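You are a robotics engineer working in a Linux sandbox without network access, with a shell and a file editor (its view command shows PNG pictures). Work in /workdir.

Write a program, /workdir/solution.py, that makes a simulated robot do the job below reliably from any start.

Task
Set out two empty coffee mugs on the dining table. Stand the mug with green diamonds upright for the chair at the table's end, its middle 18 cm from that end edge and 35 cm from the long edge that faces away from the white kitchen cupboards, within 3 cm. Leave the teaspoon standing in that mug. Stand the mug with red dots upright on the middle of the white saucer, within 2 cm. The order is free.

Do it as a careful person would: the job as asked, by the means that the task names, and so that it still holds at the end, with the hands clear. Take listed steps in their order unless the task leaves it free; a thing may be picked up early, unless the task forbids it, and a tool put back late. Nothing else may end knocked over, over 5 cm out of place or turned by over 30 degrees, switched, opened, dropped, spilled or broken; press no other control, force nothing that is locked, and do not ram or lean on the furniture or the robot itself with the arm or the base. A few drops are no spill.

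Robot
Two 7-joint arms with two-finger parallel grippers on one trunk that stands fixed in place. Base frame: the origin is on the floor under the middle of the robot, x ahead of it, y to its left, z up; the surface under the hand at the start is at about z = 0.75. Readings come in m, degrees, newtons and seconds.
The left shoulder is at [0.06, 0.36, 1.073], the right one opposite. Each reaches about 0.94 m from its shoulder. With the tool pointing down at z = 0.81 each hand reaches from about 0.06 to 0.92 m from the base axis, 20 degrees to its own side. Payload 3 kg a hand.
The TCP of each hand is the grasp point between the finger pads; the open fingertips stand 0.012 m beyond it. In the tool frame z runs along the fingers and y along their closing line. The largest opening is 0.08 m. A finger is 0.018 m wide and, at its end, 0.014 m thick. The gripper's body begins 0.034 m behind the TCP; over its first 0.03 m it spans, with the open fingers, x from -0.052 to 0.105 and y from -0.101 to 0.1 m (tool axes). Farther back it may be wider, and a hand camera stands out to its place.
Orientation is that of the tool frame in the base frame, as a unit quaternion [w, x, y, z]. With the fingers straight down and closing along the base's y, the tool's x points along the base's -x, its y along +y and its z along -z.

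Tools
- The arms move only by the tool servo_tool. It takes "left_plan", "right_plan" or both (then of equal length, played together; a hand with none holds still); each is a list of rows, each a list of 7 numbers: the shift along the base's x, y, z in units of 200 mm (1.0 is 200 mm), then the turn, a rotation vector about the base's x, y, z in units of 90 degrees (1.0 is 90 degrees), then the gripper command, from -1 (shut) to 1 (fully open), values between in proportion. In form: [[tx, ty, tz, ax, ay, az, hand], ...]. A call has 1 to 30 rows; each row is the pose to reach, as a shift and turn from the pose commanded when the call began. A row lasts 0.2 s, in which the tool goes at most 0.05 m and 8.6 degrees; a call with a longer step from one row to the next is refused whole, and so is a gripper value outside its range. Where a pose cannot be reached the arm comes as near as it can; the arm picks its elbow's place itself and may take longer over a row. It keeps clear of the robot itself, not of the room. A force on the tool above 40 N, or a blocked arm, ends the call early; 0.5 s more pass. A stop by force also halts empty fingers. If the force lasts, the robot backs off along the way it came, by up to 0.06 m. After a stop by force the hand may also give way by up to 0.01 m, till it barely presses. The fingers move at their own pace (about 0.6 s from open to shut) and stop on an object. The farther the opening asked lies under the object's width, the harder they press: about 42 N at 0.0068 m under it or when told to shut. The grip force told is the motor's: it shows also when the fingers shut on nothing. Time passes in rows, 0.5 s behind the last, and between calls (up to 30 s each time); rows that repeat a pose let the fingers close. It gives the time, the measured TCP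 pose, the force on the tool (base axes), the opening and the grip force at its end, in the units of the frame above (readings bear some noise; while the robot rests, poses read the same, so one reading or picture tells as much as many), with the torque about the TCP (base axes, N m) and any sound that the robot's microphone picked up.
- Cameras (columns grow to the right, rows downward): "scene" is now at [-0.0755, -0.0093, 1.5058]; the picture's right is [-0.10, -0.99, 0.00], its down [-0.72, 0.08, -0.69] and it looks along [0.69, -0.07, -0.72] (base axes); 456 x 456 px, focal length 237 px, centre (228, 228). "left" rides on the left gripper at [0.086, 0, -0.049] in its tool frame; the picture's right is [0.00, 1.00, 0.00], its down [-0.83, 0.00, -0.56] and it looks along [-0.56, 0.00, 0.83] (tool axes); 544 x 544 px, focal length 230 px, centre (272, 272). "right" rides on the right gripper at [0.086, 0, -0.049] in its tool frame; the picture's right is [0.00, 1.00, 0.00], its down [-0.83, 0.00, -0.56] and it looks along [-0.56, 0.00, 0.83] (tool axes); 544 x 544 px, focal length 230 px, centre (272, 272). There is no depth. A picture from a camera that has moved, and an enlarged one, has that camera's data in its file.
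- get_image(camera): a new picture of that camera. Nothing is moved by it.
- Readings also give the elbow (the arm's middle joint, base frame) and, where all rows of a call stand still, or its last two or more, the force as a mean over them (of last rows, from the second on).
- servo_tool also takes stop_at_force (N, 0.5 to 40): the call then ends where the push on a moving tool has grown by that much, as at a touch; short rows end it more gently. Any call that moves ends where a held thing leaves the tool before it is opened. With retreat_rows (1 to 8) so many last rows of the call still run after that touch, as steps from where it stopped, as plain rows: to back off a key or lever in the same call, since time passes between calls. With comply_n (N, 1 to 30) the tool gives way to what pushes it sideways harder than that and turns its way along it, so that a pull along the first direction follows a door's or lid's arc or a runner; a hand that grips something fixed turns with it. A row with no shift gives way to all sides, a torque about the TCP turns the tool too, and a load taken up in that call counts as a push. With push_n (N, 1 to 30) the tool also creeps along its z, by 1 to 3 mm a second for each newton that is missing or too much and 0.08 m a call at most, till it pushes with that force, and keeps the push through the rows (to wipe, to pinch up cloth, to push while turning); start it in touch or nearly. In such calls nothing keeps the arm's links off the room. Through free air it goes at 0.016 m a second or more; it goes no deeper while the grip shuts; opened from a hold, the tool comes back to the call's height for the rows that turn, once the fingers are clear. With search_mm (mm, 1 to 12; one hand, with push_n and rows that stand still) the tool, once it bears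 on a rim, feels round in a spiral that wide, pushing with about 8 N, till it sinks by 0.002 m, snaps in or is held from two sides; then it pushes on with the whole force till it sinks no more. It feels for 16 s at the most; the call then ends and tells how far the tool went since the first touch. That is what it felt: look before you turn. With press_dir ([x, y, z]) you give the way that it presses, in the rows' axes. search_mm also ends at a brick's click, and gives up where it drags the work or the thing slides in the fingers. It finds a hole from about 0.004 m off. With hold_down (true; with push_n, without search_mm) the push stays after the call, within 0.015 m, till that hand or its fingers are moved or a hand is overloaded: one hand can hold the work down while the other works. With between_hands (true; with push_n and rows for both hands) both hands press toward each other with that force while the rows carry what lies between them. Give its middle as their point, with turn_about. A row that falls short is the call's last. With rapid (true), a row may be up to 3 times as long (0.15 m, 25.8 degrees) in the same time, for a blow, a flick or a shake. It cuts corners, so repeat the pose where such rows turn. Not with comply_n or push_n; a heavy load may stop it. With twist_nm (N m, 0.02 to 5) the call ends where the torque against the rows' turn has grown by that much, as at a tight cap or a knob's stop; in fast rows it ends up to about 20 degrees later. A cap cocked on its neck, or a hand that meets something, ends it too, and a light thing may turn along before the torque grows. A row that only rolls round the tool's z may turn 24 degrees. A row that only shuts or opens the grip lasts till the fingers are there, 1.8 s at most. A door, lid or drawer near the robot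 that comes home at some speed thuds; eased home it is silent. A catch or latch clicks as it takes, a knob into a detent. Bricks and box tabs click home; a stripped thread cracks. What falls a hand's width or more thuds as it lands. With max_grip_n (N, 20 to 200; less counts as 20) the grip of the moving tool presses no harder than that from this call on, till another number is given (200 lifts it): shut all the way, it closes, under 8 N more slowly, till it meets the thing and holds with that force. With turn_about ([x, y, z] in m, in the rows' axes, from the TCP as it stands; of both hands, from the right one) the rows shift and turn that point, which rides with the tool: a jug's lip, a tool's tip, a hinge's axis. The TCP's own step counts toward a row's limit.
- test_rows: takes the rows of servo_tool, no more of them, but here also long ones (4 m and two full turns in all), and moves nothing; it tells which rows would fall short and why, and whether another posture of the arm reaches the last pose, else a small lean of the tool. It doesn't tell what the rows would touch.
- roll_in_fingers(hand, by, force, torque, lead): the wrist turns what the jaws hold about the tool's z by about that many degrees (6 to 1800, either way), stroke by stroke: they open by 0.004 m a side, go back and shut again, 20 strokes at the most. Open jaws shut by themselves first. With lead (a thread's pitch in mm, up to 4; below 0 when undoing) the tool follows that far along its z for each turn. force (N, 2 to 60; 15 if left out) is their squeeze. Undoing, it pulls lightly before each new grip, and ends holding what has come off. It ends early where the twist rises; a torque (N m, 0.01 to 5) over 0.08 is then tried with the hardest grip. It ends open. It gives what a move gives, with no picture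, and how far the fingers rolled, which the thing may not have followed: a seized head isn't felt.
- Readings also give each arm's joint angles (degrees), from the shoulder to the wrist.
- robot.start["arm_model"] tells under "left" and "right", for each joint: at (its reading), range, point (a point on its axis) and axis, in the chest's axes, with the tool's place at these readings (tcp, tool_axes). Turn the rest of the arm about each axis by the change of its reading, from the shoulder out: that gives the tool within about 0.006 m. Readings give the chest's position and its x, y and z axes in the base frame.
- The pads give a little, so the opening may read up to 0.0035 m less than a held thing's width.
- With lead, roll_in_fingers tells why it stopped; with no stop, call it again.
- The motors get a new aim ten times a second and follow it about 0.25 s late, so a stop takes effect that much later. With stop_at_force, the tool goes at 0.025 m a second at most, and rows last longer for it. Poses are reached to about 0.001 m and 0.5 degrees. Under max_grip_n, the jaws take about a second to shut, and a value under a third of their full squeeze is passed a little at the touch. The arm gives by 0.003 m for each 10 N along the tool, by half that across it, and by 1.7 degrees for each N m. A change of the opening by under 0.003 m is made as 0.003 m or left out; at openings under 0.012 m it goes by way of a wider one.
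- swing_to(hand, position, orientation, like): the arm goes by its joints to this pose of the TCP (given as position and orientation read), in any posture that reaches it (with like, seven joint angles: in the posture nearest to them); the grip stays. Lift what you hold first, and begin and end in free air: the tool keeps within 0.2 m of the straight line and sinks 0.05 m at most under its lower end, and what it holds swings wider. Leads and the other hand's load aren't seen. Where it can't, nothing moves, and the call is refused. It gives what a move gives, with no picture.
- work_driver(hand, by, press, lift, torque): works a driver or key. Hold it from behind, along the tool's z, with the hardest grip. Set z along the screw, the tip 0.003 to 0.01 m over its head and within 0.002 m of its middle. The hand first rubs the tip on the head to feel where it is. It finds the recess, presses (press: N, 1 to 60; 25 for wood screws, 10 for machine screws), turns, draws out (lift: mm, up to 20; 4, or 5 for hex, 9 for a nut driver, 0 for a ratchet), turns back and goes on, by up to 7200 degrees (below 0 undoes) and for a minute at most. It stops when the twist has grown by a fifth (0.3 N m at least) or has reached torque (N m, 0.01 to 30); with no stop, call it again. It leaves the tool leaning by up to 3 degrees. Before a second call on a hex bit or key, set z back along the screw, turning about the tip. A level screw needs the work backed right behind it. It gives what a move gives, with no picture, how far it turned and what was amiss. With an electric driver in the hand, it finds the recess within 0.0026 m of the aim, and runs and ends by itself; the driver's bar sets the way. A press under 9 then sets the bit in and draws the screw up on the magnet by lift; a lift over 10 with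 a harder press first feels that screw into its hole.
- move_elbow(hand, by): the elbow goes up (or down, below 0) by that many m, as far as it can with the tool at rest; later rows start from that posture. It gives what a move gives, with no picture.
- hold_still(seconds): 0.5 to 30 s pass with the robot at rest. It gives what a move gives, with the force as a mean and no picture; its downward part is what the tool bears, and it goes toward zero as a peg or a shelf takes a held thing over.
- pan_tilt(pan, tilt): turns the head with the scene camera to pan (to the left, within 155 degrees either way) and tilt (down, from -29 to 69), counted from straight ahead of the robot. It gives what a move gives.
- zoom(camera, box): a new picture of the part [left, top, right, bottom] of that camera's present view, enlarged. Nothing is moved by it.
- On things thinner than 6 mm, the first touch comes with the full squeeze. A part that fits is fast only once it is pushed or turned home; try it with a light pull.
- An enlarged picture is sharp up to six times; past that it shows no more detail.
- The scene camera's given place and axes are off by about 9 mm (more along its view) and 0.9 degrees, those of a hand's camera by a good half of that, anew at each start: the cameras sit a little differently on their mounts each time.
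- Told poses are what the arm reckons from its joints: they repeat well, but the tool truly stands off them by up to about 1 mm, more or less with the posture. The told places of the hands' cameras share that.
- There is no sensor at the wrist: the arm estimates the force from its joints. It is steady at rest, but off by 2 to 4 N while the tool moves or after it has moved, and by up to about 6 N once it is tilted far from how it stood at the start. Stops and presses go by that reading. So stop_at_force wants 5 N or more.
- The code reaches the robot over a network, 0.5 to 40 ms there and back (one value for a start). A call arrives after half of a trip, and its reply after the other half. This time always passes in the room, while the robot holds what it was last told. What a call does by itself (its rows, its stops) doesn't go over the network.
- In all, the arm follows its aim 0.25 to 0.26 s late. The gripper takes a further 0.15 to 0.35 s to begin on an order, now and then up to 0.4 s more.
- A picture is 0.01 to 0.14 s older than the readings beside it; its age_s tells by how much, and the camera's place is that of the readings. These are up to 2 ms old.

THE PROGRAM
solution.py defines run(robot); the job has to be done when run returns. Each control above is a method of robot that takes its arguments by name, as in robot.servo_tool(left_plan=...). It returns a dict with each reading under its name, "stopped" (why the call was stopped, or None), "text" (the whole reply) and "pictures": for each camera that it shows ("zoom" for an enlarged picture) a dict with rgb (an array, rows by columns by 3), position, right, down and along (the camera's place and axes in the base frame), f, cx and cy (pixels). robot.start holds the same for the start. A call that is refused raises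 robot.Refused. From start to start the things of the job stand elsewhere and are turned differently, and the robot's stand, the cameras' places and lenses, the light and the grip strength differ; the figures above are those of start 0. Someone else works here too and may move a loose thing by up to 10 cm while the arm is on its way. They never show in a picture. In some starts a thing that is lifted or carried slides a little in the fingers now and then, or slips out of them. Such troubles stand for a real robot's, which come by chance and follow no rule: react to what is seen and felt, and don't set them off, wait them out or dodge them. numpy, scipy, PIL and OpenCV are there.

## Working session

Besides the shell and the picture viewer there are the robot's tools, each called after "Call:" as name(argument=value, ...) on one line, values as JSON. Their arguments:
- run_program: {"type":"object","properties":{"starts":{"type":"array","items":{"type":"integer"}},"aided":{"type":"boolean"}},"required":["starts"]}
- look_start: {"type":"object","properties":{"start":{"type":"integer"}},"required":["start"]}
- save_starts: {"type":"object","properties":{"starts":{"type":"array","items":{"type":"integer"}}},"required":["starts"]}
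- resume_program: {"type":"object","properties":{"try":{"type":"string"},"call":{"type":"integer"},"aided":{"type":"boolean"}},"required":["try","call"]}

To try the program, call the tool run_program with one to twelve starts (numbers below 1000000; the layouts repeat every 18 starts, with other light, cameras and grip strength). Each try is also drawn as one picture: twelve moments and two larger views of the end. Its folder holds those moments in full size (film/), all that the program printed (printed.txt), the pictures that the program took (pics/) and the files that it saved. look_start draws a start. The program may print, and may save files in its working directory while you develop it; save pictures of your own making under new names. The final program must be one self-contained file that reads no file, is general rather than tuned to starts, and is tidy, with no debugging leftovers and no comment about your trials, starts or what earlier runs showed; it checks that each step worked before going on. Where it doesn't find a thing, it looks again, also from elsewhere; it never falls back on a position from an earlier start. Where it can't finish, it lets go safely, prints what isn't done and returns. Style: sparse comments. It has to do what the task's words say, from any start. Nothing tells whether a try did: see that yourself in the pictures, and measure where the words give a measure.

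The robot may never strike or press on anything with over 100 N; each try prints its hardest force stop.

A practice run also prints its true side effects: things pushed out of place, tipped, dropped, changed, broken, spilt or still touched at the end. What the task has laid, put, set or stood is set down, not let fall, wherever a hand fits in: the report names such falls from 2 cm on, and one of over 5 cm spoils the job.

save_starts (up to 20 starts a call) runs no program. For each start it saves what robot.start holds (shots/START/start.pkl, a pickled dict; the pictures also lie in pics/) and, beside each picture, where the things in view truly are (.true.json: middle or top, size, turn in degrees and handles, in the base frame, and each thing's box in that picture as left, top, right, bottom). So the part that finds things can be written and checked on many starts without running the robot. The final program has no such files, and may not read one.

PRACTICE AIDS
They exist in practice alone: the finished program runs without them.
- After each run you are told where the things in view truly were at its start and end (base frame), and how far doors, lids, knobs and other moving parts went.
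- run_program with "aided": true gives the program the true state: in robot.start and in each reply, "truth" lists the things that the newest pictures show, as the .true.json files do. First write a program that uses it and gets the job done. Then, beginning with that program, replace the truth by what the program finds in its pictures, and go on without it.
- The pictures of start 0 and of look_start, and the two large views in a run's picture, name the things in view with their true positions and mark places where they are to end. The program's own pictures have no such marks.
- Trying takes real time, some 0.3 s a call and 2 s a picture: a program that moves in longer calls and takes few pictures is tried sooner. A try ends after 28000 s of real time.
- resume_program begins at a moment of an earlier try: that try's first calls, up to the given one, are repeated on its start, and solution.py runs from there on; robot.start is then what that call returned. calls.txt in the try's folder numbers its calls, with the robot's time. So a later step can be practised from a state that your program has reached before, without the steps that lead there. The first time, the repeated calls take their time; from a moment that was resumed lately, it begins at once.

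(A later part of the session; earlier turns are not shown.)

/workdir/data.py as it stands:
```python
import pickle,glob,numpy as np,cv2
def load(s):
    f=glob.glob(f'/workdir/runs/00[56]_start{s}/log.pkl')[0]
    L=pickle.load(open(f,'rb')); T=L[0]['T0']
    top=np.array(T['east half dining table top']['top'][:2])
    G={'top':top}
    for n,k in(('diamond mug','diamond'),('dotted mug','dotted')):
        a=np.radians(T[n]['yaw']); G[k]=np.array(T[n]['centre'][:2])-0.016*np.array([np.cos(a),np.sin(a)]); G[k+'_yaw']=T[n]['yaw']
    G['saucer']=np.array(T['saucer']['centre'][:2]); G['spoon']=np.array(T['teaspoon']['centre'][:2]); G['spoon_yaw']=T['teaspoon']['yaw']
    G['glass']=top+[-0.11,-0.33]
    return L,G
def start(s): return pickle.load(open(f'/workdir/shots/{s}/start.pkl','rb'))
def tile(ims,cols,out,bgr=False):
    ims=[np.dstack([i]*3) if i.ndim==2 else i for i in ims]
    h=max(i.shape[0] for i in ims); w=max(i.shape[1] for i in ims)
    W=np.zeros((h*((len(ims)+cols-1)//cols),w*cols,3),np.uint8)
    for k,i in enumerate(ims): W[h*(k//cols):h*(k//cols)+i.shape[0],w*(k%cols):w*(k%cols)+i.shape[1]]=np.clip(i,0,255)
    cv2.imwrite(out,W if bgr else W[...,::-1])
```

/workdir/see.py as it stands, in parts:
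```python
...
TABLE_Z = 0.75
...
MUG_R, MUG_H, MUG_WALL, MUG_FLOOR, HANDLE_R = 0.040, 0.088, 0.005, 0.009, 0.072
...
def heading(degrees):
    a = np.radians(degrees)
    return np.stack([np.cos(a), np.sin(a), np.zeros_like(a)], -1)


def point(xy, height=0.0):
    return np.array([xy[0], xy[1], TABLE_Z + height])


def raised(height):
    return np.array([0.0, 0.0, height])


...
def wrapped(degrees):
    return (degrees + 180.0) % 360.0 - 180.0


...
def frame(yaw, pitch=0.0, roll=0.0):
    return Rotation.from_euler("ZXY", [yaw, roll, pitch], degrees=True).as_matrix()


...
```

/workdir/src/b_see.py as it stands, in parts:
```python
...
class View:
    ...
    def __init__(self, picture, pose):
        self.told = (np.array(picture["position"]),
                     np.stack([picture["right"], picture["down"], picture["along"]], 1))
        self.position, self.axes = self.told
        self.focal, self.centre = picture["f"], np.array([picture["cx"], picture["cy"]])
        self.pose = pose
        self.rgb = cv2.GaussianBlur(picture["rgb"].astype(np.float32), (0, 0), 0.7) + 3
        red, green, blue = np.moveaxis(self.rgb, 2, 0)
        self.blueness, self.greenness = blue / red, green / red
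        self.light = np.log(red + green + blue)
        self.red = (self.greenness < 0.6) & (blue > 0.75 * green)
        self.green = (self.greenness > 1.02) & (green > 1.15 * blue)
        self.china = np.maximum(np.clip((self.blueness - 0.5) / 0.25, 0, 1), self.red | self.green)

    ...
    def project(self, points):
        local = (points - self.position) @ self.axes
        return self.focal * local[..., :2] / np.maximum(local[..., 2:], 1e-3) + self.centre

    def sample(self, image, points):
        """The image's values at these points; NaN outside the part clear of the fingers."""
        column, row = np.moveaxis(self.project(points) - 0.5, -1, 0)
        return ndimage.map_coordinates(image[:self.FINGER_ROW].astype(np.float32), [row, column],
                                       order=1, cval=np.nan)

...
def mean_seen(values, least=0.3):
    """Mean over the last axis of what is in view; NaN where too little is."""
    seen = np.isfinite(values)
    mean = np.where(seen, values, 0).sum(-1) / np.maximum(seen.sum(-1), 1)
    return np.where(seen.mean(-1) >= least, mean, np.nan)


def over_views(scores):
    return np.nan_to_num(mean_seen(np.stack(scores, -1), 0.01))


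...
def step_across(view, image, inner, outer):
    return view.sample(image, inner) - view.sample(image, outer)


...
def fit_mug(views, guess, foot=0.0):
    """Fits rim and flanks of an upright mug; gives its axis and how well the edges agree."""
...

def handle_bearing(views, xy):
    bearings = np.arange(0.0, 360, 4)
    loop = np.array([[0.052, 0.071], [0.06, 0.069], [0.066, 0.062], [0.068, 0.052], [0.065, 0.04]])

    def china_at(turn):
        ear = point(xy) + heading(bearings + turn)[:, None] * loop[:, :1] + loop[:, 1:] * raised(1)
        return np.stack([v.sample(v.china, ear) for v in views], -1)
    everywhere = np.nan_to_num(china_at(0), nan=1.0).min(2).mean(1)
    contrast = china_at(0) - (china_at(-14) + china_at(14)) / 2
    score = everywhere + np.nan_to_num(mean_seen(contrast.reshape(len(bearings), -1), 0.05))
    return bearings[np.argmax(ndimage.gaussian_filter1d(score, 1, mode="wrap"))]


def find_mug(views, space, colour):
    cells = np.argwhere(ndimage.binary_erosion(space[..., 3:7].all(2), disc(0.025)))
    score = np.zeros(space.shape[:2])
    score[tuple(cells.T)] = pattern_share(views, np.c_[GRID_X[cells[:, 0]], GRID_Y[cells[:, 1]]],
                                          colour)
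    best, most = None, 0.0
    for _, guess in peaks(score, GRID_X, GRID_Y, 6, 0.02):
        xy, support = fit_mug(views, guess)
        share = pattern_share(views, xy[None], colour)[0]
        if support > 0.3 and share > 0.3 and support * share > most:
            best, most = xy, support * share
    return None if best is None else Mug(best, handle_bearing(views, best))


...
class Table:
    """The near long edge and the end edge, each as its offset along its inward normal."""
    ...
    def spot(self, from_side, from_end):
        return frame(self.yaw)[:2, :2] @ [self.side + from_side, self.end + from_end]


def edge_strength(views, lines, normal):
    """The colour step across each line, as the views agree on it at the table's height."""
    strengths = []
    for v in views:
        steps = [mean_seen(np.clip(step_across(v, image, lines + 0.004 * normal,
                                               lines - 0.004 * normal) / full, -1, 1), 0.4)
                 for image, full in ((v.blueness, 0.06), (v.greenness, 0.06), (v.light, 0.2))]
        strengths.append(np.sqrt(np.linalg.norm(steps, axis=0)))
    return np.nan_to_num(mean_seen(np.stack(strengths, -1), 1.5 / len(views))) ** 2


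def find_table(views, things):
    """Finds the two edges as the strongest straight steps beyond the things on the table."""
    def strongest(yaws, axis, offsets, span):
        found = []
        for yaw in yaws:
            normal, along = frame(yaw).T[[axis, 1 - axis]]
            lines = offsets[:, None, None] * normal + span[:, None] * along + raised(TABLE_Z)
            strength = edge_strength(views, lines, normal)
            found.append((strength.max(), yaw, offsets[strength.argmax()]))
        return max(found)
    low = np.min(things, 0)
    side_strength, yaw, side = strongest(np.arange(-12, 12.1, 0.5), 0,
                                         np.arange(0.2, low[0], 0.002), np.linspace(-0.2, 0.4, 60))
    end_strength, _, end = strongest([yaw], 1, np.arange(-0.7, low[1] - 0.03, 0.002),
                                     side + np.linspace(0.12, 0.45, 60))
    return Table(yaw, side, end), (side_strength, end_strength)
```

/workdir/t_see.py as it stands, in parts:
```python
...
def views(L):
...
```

View /tmp/m.png

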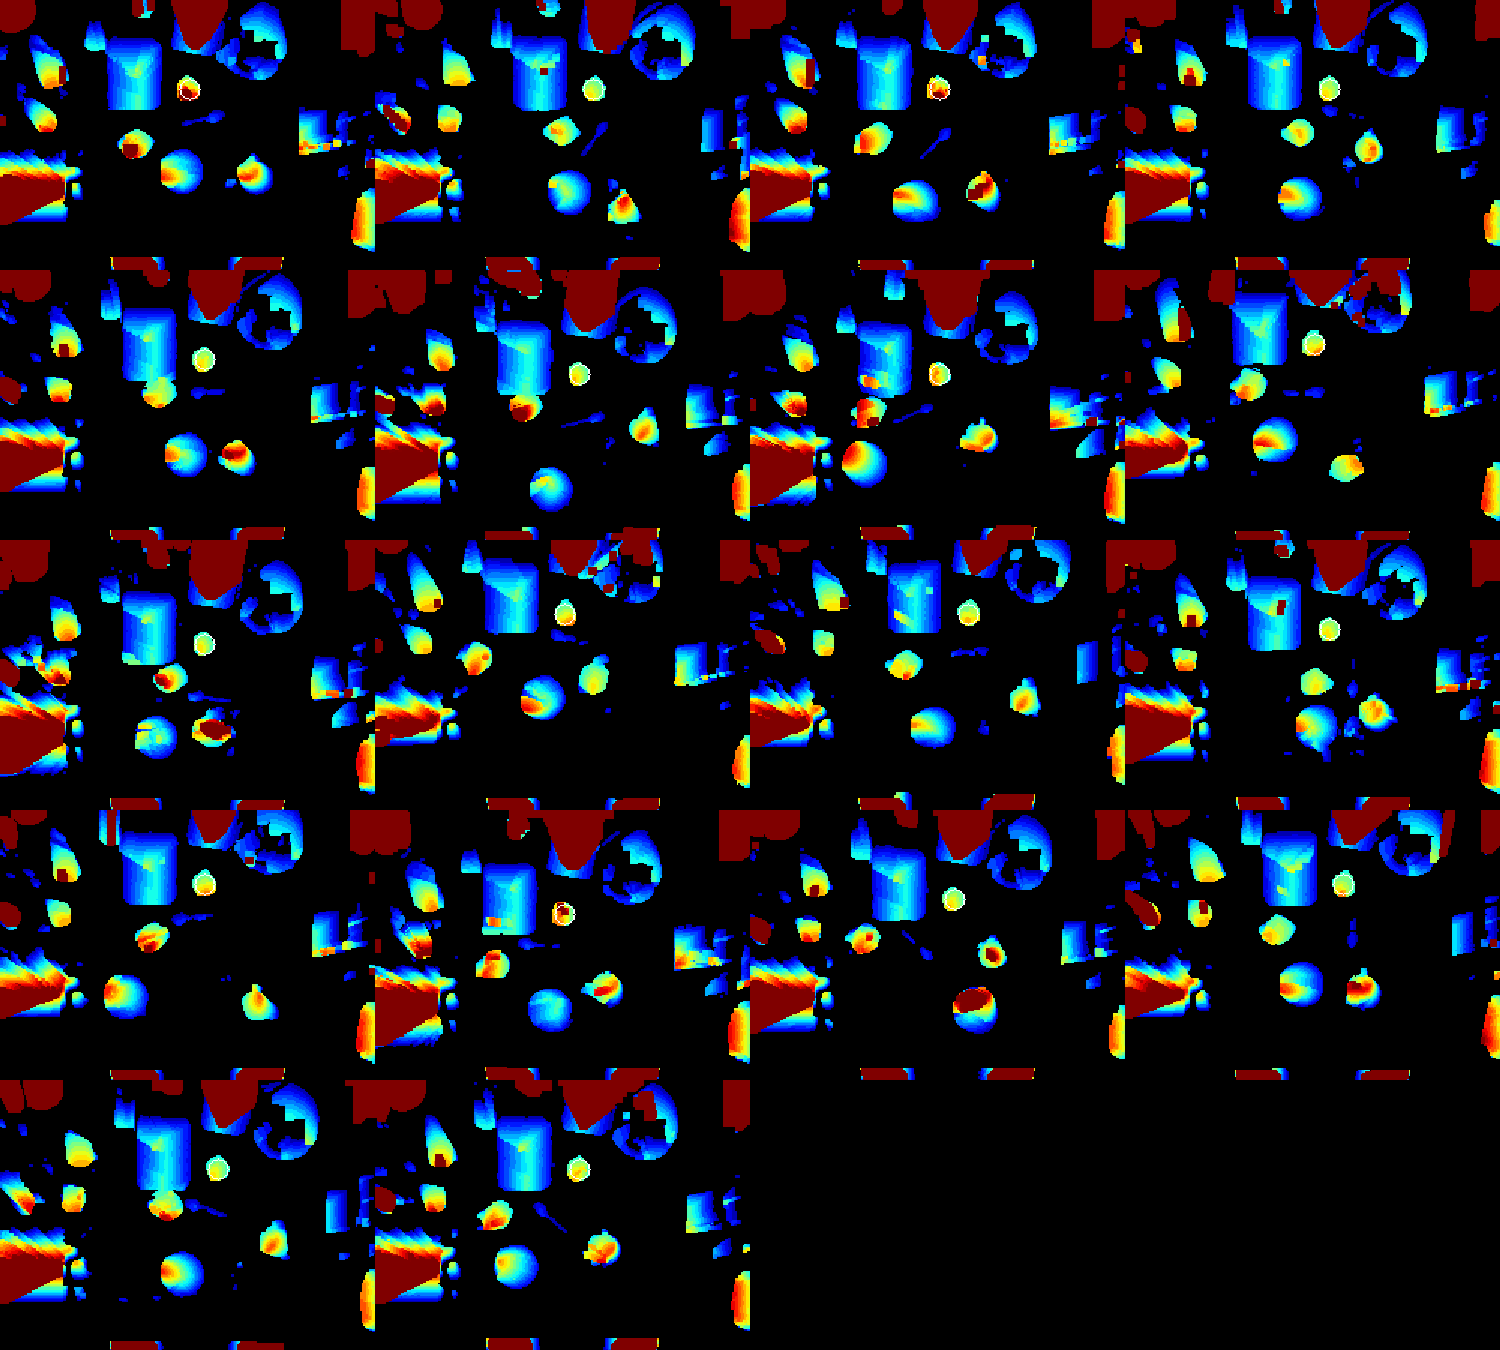

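```bash
cd /workdir && python3 -c "
from data import *
ims=[]
for s in (6,9):
    L,G=load(s); ims+= [p['rgb'][:400] for p in L[:6]]
tile(ims,3,'/tmp/a.png')
"; ls runs; python3 -c "
import pickle
s=pickle.load(open('/workdir/shots/0/start.pkl','rb'))
print(s.keys())
import pprint; pprint.pprint(s['arm_model'],width=200)
"
```

```text
002_start15
003_start0
004_start0
005_start0
005_start1
005_start2
005_start3
005_start4
005_start5
005_start6
005_start7
005_start8
006_start10
006_start11
006_start12
006_start13
006_start14
006_start15
006_start16
006_start17
006_start9
007_start4
008_start22
008_start4
008_start40
dict_keys(['stopped', 'text', 'clock', 'left_position', 'left_orientation', 'left_ft_force', 'left_wrist_torque', 'left_gripper_width', 'left_grasp_force', 'left_joint angles', 'left_elbow', 'right_position', 'right_orientation', 'right_ft_force', 'right_wrist_torque', 'right_gripper_width', 'right_grasp_force', 'right_joint angles', 'right_elbow', 'chest position', 'chest axes', 'head pan, tilt', 'pictures', 'arm_model'])
{'left': {'at': [18.07, 3.36, 4.54, 106.14, -0.28, 70.53, 22.69],
          'axis': [[0.0, 0.0, -1.0], [0.3102, 0.9507, 0.0], [-0.0557, 0.0182, -0.9983], [0.3843, 0.9232, -0.0046], [-0.8697, 0.3637, 0.3336], [0.3858, 0.9226, -0.0001], [0.0003, -0.0001, 1.0]],
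          'point': [[0.06, 0.36, 0.0], [0.06, 0.36, 0.0], [0.0776, 0.3543, 0.3155], [0.1536, 0.3226, 0.3106], [0.5132, 0.1727, 0.2603], [0.5132, 0.1727, 0.2603], [0.5943, 0.1387, 0.1533]],
          'range': [[-164.0, 164.0], [-99.0, 99.0], [-164.0, 164.0], [6.0, 174.0], [-164.0, 164.0], [-33.0, 179.0], [-209.0, 119.0]],
          'slides': [False, False, False, False, False, False, False],
          'tcp': [0.5943, 0.1387, 0.0533],
          'tool_axes': [[-1.0, 0.0, 0.0003], [0.0, 1.0, 0.0001], [-0.0003, 0.0001, -1.0]]},
 'right': {'at': [6.19, -9.61, 4.58, 127.91, 0.88, 61.65, 10.3],
           'axis': [[0.0, 0.0, 1.0], [-0.1079, 0.9942, 0.0], [-0.1659, -0.018, 0.986], [-0.1859, 0.9825, -0.0133], [0.866, 0.1574, -0.4746], [-0.1787, 0.9839, 0.0002], [0.0002, 0.0003, -1.0]],
           'point': [[0.06, -0.36, 0.0], [0.06, -0.36, 0.0], [0.0076, -0.3657, 0.3116], [0.0875, -0.3504, 0.3253], [0.4583, -0.2817, 0.2156], [0.4583, -0.2817, 0.2156], [0.5449, -0.2659, 0.1087]],
           'range': [[-164.0, 164.0], [-99.0, 99.0], [-164.0, 164.0], [6.0, 174.0], [-164.0, 164.0], [-33.0, 179.0], [-209.0, 119.0]],
           'slides': [False, False, False, False, False, False, False],
           'tcp': [0.5449, -0.2659, 0.0087],
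           'tool_axes': [[-1.0, 0.0001, -0.0002], [0.0001, 1.0, 0.0003], [0.0002, 0.0003, -1.0]]}}
```

View /tmp/a.png

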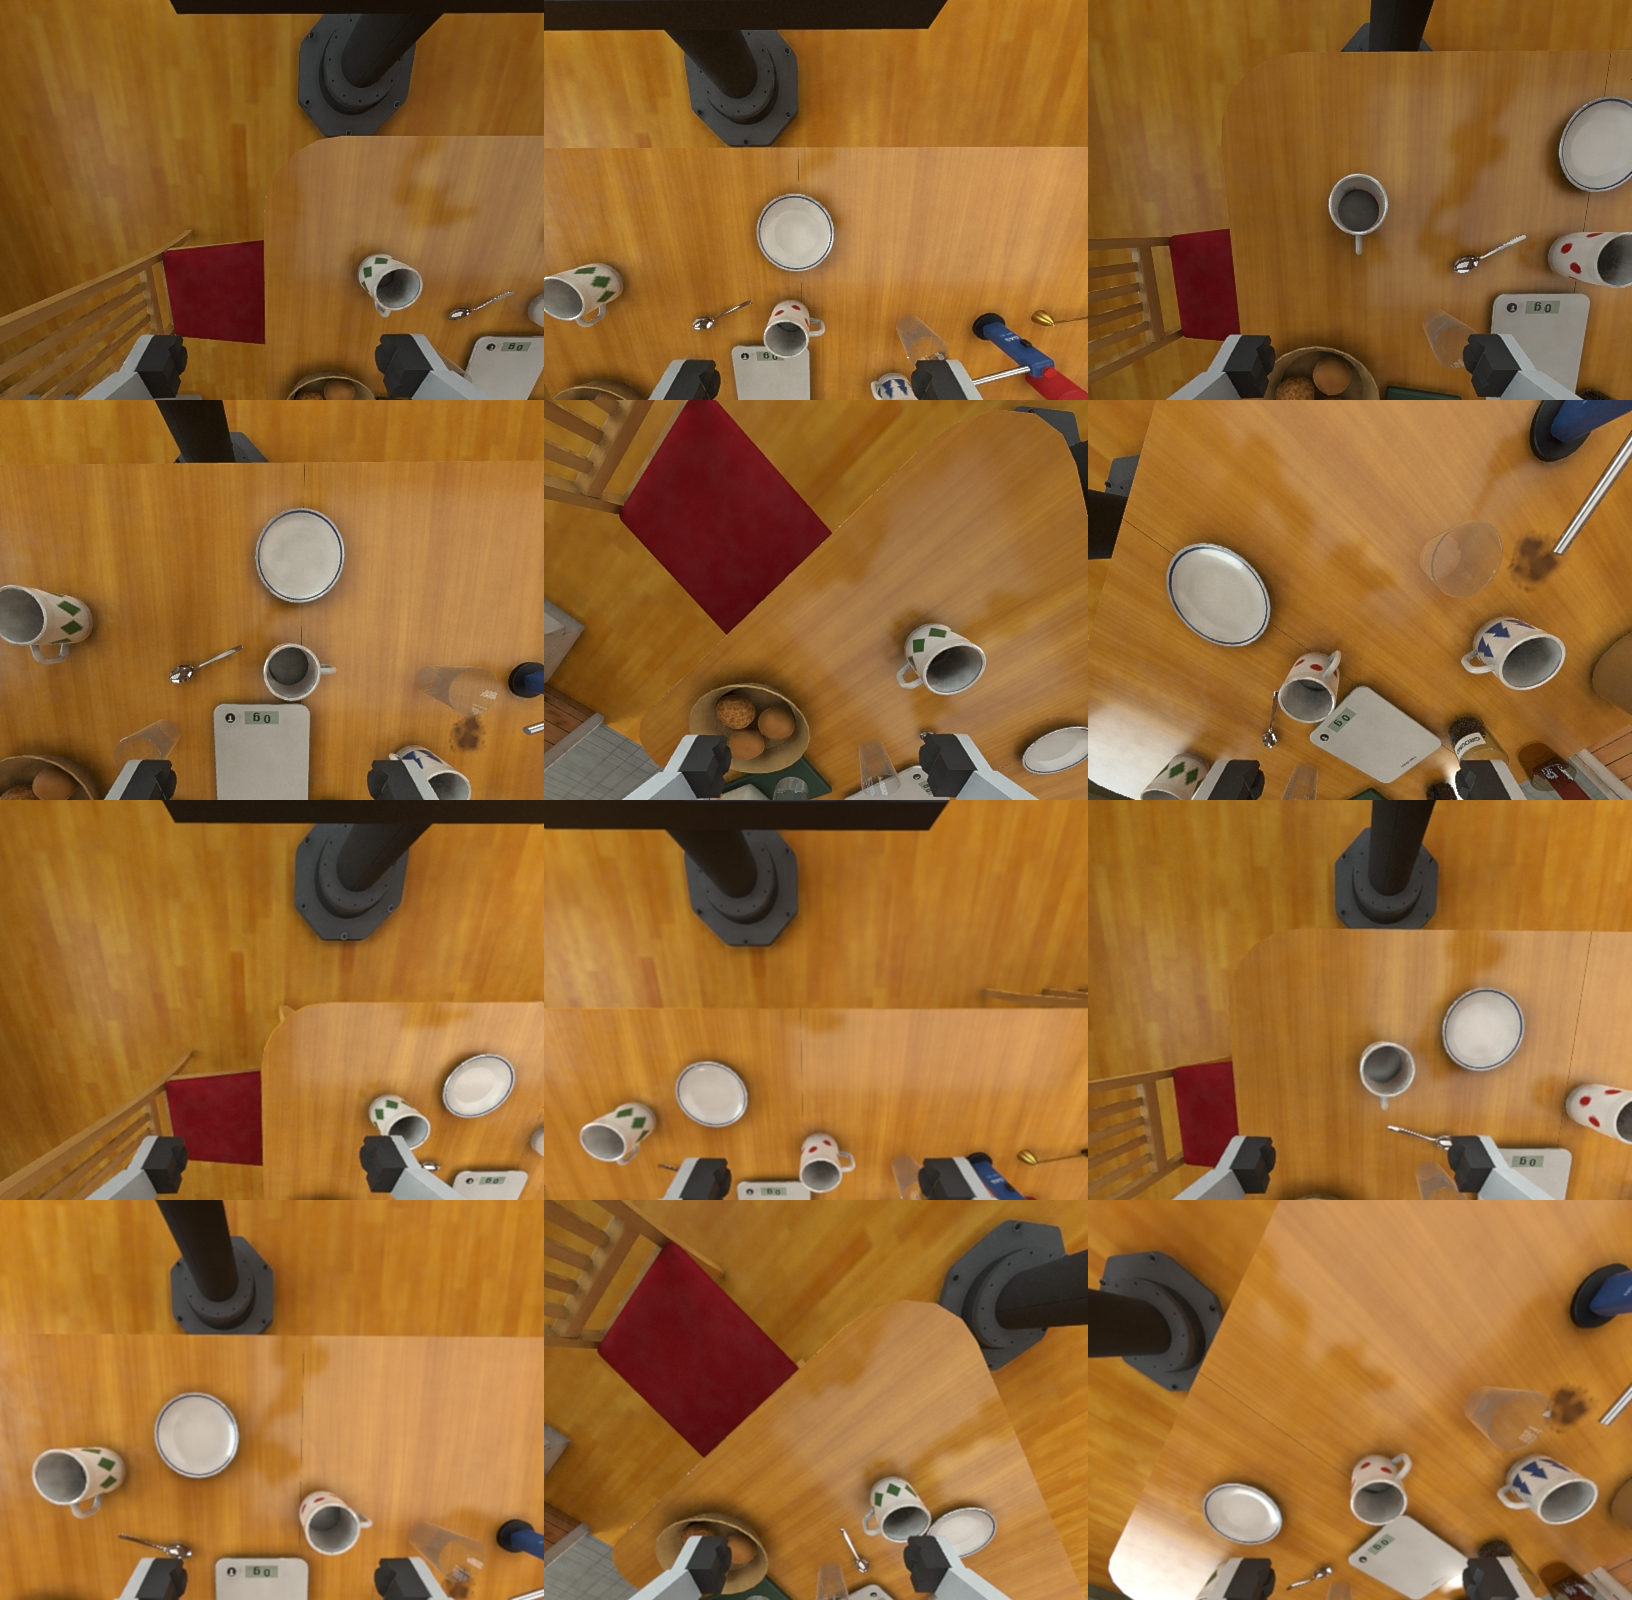

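```bash
cd /workdir && cat > t_edge.py <<'E'
import sys; from t_see import *
import matplotlib; matplotlib.use('Agg'); import matplotlib.pyplot as plt
fig,ax=plt.subplots(6,6,figsize=(20,14)); 
for k,s in enumerate((0,3,6,9,12,15)):
    L,G=load(s); V=views(L)[:6]
    off=np.arange(-0.06,0.06,0.001)
    for c,(axis,e,span) in enumerate(((0,G['top'][0]-0.56,np.linspace(-0.2,0.4,60)),(1,G['top'][1]-0.70,G['top'][0]-0.56+np.linspace(0.12,0.45,60)))):
        n,a=np.eye(3)[[axis,1-axis]]
        lines=(e+off)[:,None,None]*n+span[:,None]*a+raised(TABLE_Z)
        for j,nm in enumerate(('blueness','greenness','light')):
            for v in V:
                ax[k,c*3+j].plot(off*1e3,np.nanmedian(v.sample(getattr(v,nm),lines),1))
            ax[k,c*3+j].axvline(0,c='k',lw=.5); ax[k,c*3+j].set_title(f'{s} {axis} {nm}')
plt.tight_layout(); plt.savefig('/tmp/e.png',dpi=80)
E
python3 -W ignore t_edge.py
```

```text
Traceback (most recent call last):
  File "/workdir/t_edge.py", line 2, in <module>
    import matplotlib; matplotlib.use('Agg'); import matplotlib.pyplot as plt
    ^^^^^^^^^^^^^^^^^
ModuleNotFoundError: No module named 'matplotlib'
```

View /tmp/e.png

```text
The path /tmp/e.png does not exist. Please provide a valid path.
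```

```bash
cd /workdir && cat > t_edge.py <<'E'
import sys; from t_see import *
cols=[(255,0,0),(0,160,0),(0,0,255),(200,120,0),(160,0,160),(0,150,150)]
def plot(xs,Y,title):
    im=np.full((200,280,3),255,np.uint8); Y=np.array(Y); Y=Y-np.nanmedian(Y[:,70:],1,keepdims=True)
    sc={'blueness':.15,'greenness':.1,'light':.5}[title.split()[-1]]
    cv2.line(im,(140,0),(140,200),(0,0,0))
    for y,c in zip(Y,cols):
        ok=np.isfinite(y)
        if ok.sum()>2: cv2.polylines(im,[np.c_[140+xs[ok]*2300,100-y[ok]/sc*100].astype(np.int32)],False,c)
    cv2.putText(im,title,(3,14),0,.45,(0,0,0)); cv2.rectangle(im,(0,0),(279,199),(180,180,180)); return im
o=[]
for k,s in enumerate((0,3,6,9,12,15)):
    L,G=load(s); V=views(L)[:6]
    off=np.arange(-0.06,0.06,0.001)
    for c,(axis,e,span) in enumerate(((0,G['top'][0]-0.56,np.linspace(-0.2,0.4,60)),(1,G['top'][1]-0.70,G['top'][0]-0.56+np.linspace(0.12,0.45,60)))):
        n,a=np.eye(3)[[axis,1-axis]]
        lines=(e+off)[:,None,None]*n+span[:,None]*a+raised(TABLE_Z)
        for j,nm in enumerate(('blueness','greenness','light')):
            o.append(plot(off,[np.nanmedian(v.sample(getattr(v,nm),lines),1) for v in V],f'{s} {axis} {nm}'))
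tile(o,6,'/tmp/e.png')
E
python3 -W ignore t_edge.py
```

```text
(no output)
```

View /tmp/e.png

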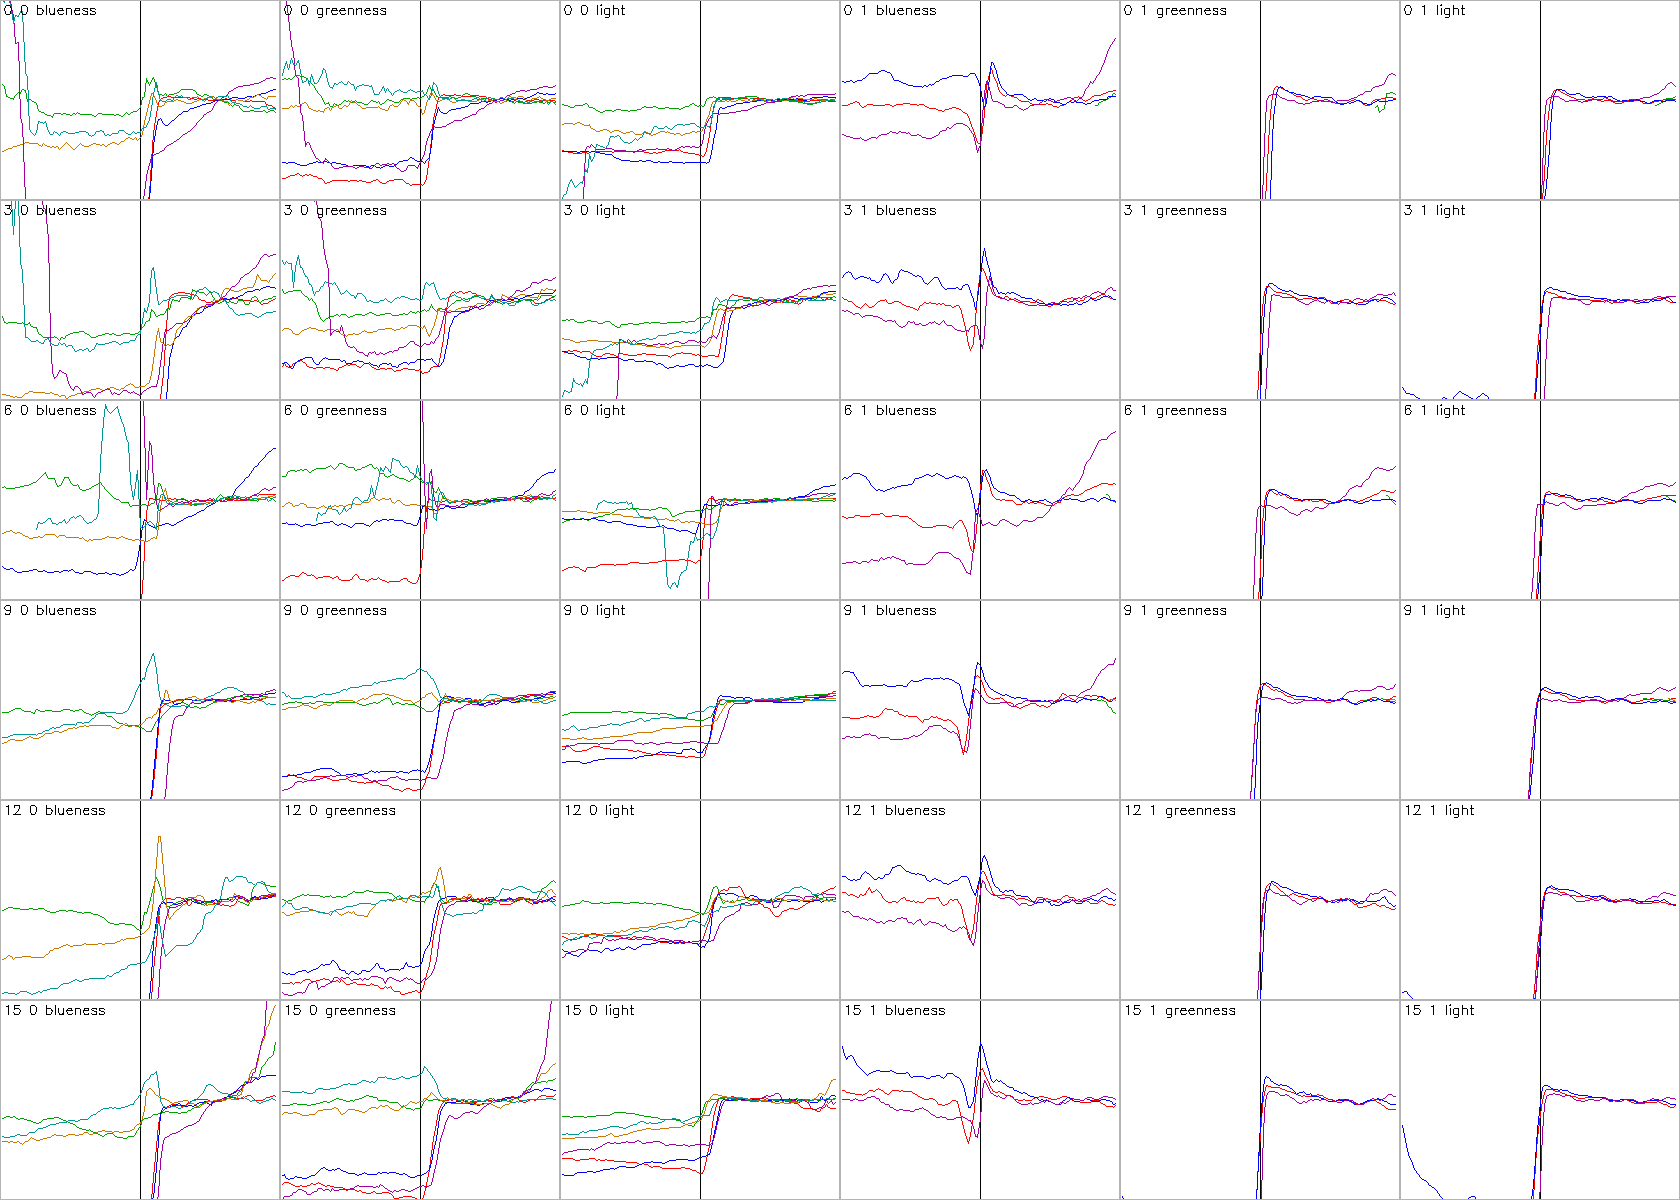

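```bash
cd /workdir && python3 - <<'E'
s=open('src/b_see.py').read()
i=s.index('def edge_strength')
s=s[:i]+'''def edge_strength(views, lines, normal):
    """The colour step across each line that three views agree on at the table's height."""
    strengths = []
    for v in views:
        inner, outer = lines + 0.005 * normal, lines - 0.005 * normal
        steps = [mean_seen(np.clip(step_across(v, image, inner, outer) / full, -1, 1), 0.4)
                 for image, full in ((v.blueness, 0.06), (v.greenness, 0.06), (v.light, 0.2))]
        strengths.append(np.nan_to_num(np.linalg.norm(steps, axis=0)))
    return np.sort(strengths, 0)[-3:].prod(0) ** (1 / 3)


def find_table(views, things):
    """Finds the two edges as the strongest straight steps beyond the things on the table."""
    def strongest(yaws, axis, offsets, span):
        found = []
        for yaw in yaws:
            normal, along = frame(yaw).T[[axis, 1 - axis]]
            lines = offsets[:, None, None] * normal + span[:, None] * along + raised(TABLE_Z)
            strength = ndimage.gaussian_filter1d(edge_strength(views, lines, normal), 1)
            found.append((strength.max(), yaw, offsets[strength.argmax()]))
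        return max(found)
    low = np.min(things, 0)
    side_strength, yaw, side = strongest(np.arange(-12, 12.1, 0.5), 0,
                                         np.arange(0.2, low[0], 0.002), np.linspace(-0.2, 0.4, 60))
    end_strength, _, end = strongest([yaw], 1, np.arange(-0.7, low[1] - 0.03, 0.002),
                                     side + np.linspace(0.12, 0.45, 60))
    return Table(yaw, side, end), (side_strength, end_strength)
'''
open('src/b_see.py','w').write(s)
E
cat src/a_head.py src/b_see.py > see.py
cat > t_tab.py <<'E'
from t_see import *
for s in range(18):
    L,G=load(s); S=views(L)[:6]
    T,st=find_table(S,[G['saucer'],G['diamond'],G['dotted']]); print(s,(T.spot(.35,.18)-G['top']-[-.21,-.52])*1e3,T.yaw,np.round(st,2)*100)
E
python3 -W ignore t_tab.py
```

```text
0 [4. 0.] 0.0 [123. 106.]
1 [ 3.6 -2.6] -0.5 [95. 89.]
2 [ 8. -2.] 0.0 [114. 104.]
3 [ 8.1 -0.6] -0.5 [122. 106.]
4 [6. 0.] 0.0 [123. 113.]
5 [ 8.1 -0.2] -0.5 [ 70. 111.]
6 [ 0.5 -4.1] -0.5 [90. 96.]
7 [ 4.5 -1. ] -0.5 [ 98. 106.]
8 [ 4.1 -4.2] -0.5 [ 80. 105.]
9 [ 4.5 -5. ] -0.5 [113. 115.]
10 [7.7 0.9] -0.5 [107.  97.]
11 [3.9 0.6] 0.5 [121. 110.]
12 [ 6. -2.] 0.0 [ 97. 115.]
13 [ 9.5 -1.8] 0.5 [ 94. 100.]
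14 [0. 2.] 0.0 [122. 107.]
15 [3.7 3. ] -0.5 [127.  92.]
16 [2. 0.] 0.0 [126.  98.]
17 [ 6. -2.] 0.0 [120. 108.]
```

```bash
cd /workdir && cat > t_h.py <<'E'
from t_see import *
o=[]
for s in (5,8,9,10,16):
    L,G=load(s); V=views(L); xy=G['dotted']
    print(s,G['dotted_yaw'],handle_bearing(V[:6],xy),handle_bearing(V[:6]+[V[7]],xy),handle_bearing([V[7]],xy))
    for v in V[:6]+[V[7]]:
        c=v.project(point(xy,.05)); r=0.1*v.focal/np.linalg.norm(point(xy,.05)-v.position)
        k=220/(2*r); M=np.array([[k,0,110-k*c[0]],[0,k,110-k*c[1]]])
        im=cv2.warpAffine(v.rgb,M,(220,220),flags=cv2.INTER_CUBIC).clip(0,255).astype(np.uint8)
        loop = np.array([[0.052, 0.071], [0.06, 0.069], [0.066, 0.062], [0.068, 0.052], [0.065, 0.04]])
        for q in v.project(point(xy)+heading(G['dotted_yaw'])*loop[:,:1]+loop[:,1:]*raised(1)):
            cv2.circle(im,tuple(int(x) for x in (q-c-.5)*k+110),1,(0,0,255),-1)
        o.append(im)
tile(o,7,'/tmp/a.png')
E
python3 -W ignore t_h.py
```

```text
5 90.0 324.0 324.0 88.0
8 90.0 28.0 24.0 88.0
9 90.0 348.0 328.0 88.0
10 90.0 0.0 348.0 88.0
16 90.0 32.0 92.0 88.0
```

View /tmp/a.png

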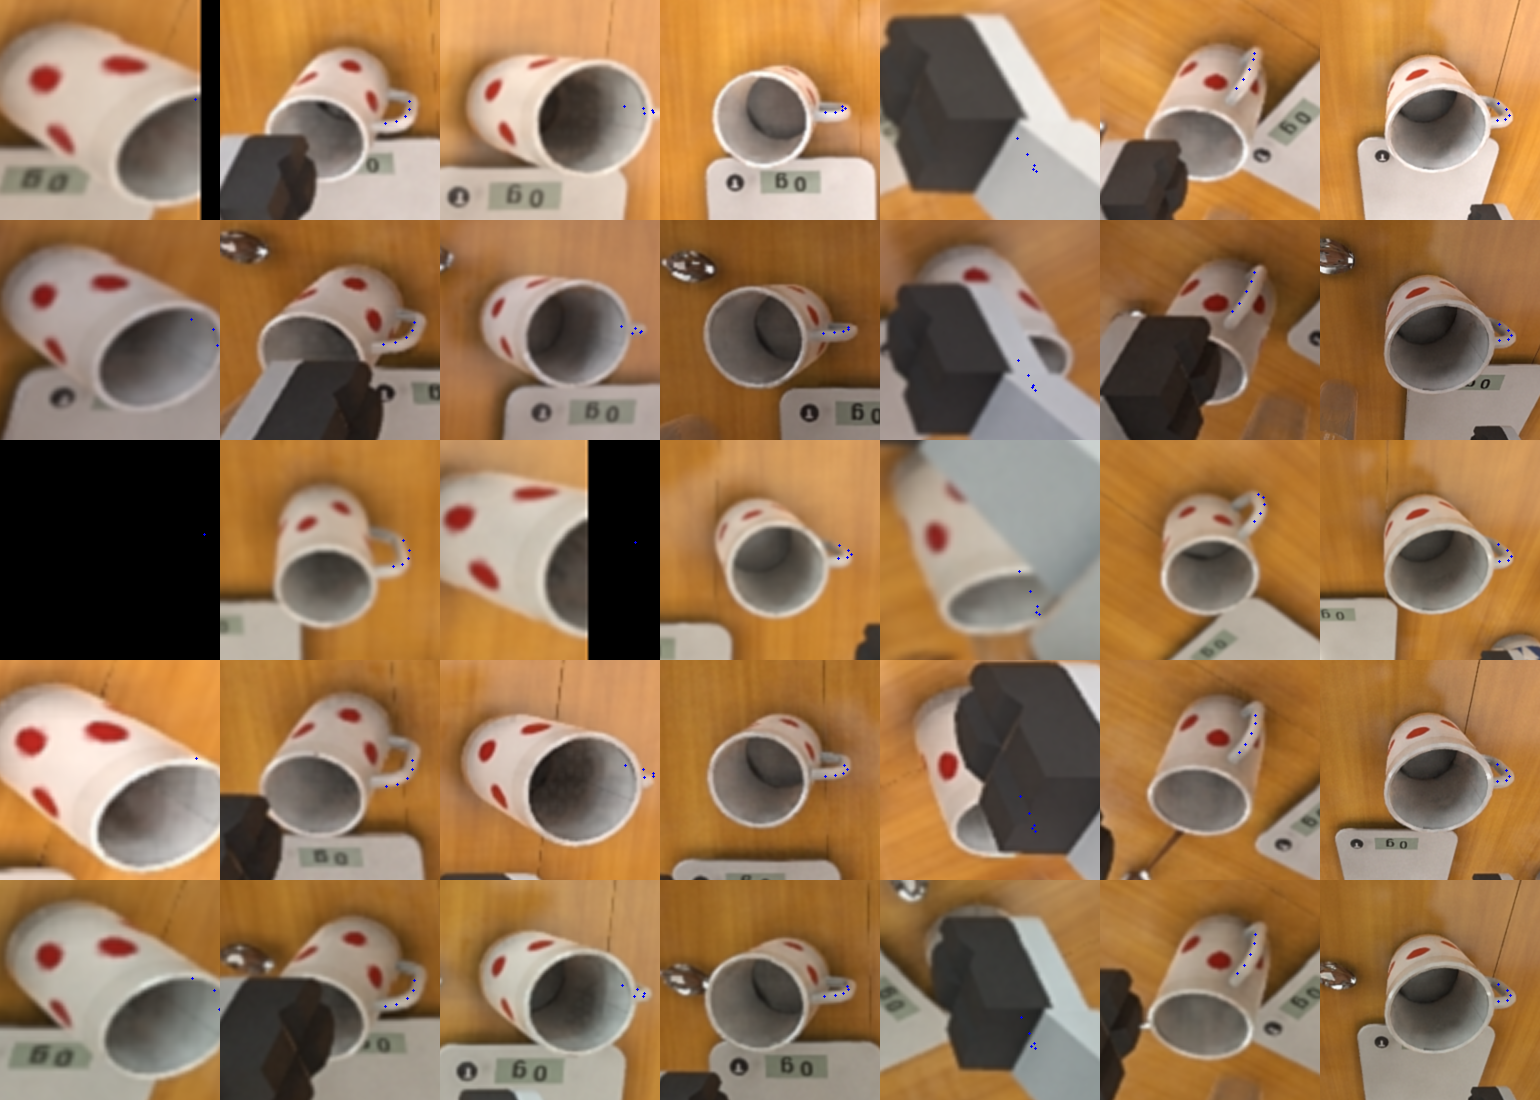

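```bash
cd /workdir && python3 - <<'E'
s=open('src/b_see.py').read()
i=s.index('def handle_bearing'); j=s.index('def find_mug')
s=s[:i]+'''def handle_bearing(views, xy, foot=0.0):
    """The bearing at which a thin loop of china stands out from the mug."""
    bearings = np.arange(0.0, 360, 4)
    loop = np.array([[0.052, 0.071], [0.06, 0.069], [0.066, 0.062], [0.068, 0.052], [0.065, 0.04]])
    ear = point(xy, foot) + heading(bearings)[:, None] * loop[:, :1] + loop[:, 1:] * raised(1)
    scores = []
    for v in views:
        size = int(0.009 * v.focal / np.linalg.norm(point(xy, MUG_H) - v.position)) * 2 + 1
        thin = cv2.morphologyEx(v.china, cv2.MORPH_TOPHAT, np.ones((size, size)))
        scores.append(mean_seen(v.sample(cv2.dilate(2 * thin + v.china, np.ones((3, 3))), ear)))
    return bearings[np.argmax(ndimage.gaussian_filter1d(over_views(scores), 1, mode="wrap"))]


'''+s[j:]
s=s.replace("self.china = np.maximum(np.clip((self.blueness - 0.5) / 0.25, 0, 1), self.red | self.green)","self.china = np.maximum(np.clip((self.blueness - 0.5) / 0.25, 0, 1), self.red | self.green)")
open('src/b_see.py','w').write(s)
E
cat src/a_head.py src/b_see.py > see.py
cat > t_h.py <<'E'
from t_see import *
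for s in range(18):
    L,G=load(s); V=views(L); o=[s]
    for n,k in(('diamond',6),('dotted',7)):
        xy=fit_mug(V[:6],G[n])[0]; xy2=fit_mug([V[k]],G[n])[0]
        o+=[int(wrapped(handle_bearing(V[:6],xy)-G[n+'_yaw'])),int(wrapped(handle_bearing([V[k]],xy2)-G[n+'_yaw'])),'|']
    print(*o)
E
python3 -W ignore t_h.py
```

```text
0 0 0 | 2 -2 |
1 0 0 | -2 -2 |
2 0 4 | 2 -2 |
3 0 4 | -2 -2 |
4 0 0 | 2 -2 |
5 0 0 | 2 -2 |
6 0 0 | -2 -2 |
7 0 0 | 2 -2 |
8 4 0 | 2 2 |
9 0 4 | 2 -2 |
10 0 0 | 2 -2 |
11 0 0 | 2 -2 |
12 0 0 | 2 2 |
13 0 0 | 2 2 |
14 0 0 | -2 -2 |
15 0 0 | 2 -2 |
16 0 0 | 2 2 |
17 0 0 | 2 -2 |
```

```bash
cd /workdir && python3 -c "
from data import *
ims=[]
for f in ('007_start4','008_start4','008_start40'):
    L=pickle.load(open(f'runs/{f}/log.pkl','rb'))
    print([(p['tag'],p['cam']) for p in L])
    ims+=[cv2.resize(p['rgb'],(400,400),interpolation=cv2.INTER_AREA) for p in L if p['tag'] in('at','closed','held','held2')]
tile(ims,4,'/tmp/a.png')
"
```

```text
[('at', 'right'), ('closed', 'right'), ('held', 'right'), ('held2', 'right'), ('placed', 'right'), ('spoon', 'right'), ('spoon', 'right'), ('at', 'right'), ('closed', 'right'), ('held', 'right'), ('side', 'left'), ('side', 'left')]
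[('spoon', 'right'), ('closed', 'right'), ('held', 'right'), ('side', 'left'), ('side', 'left')]
[('spoon', 'right'), ('closed', 'right'), ('held', 'right'), ('side', 'left'), ('side', 'left')]
```

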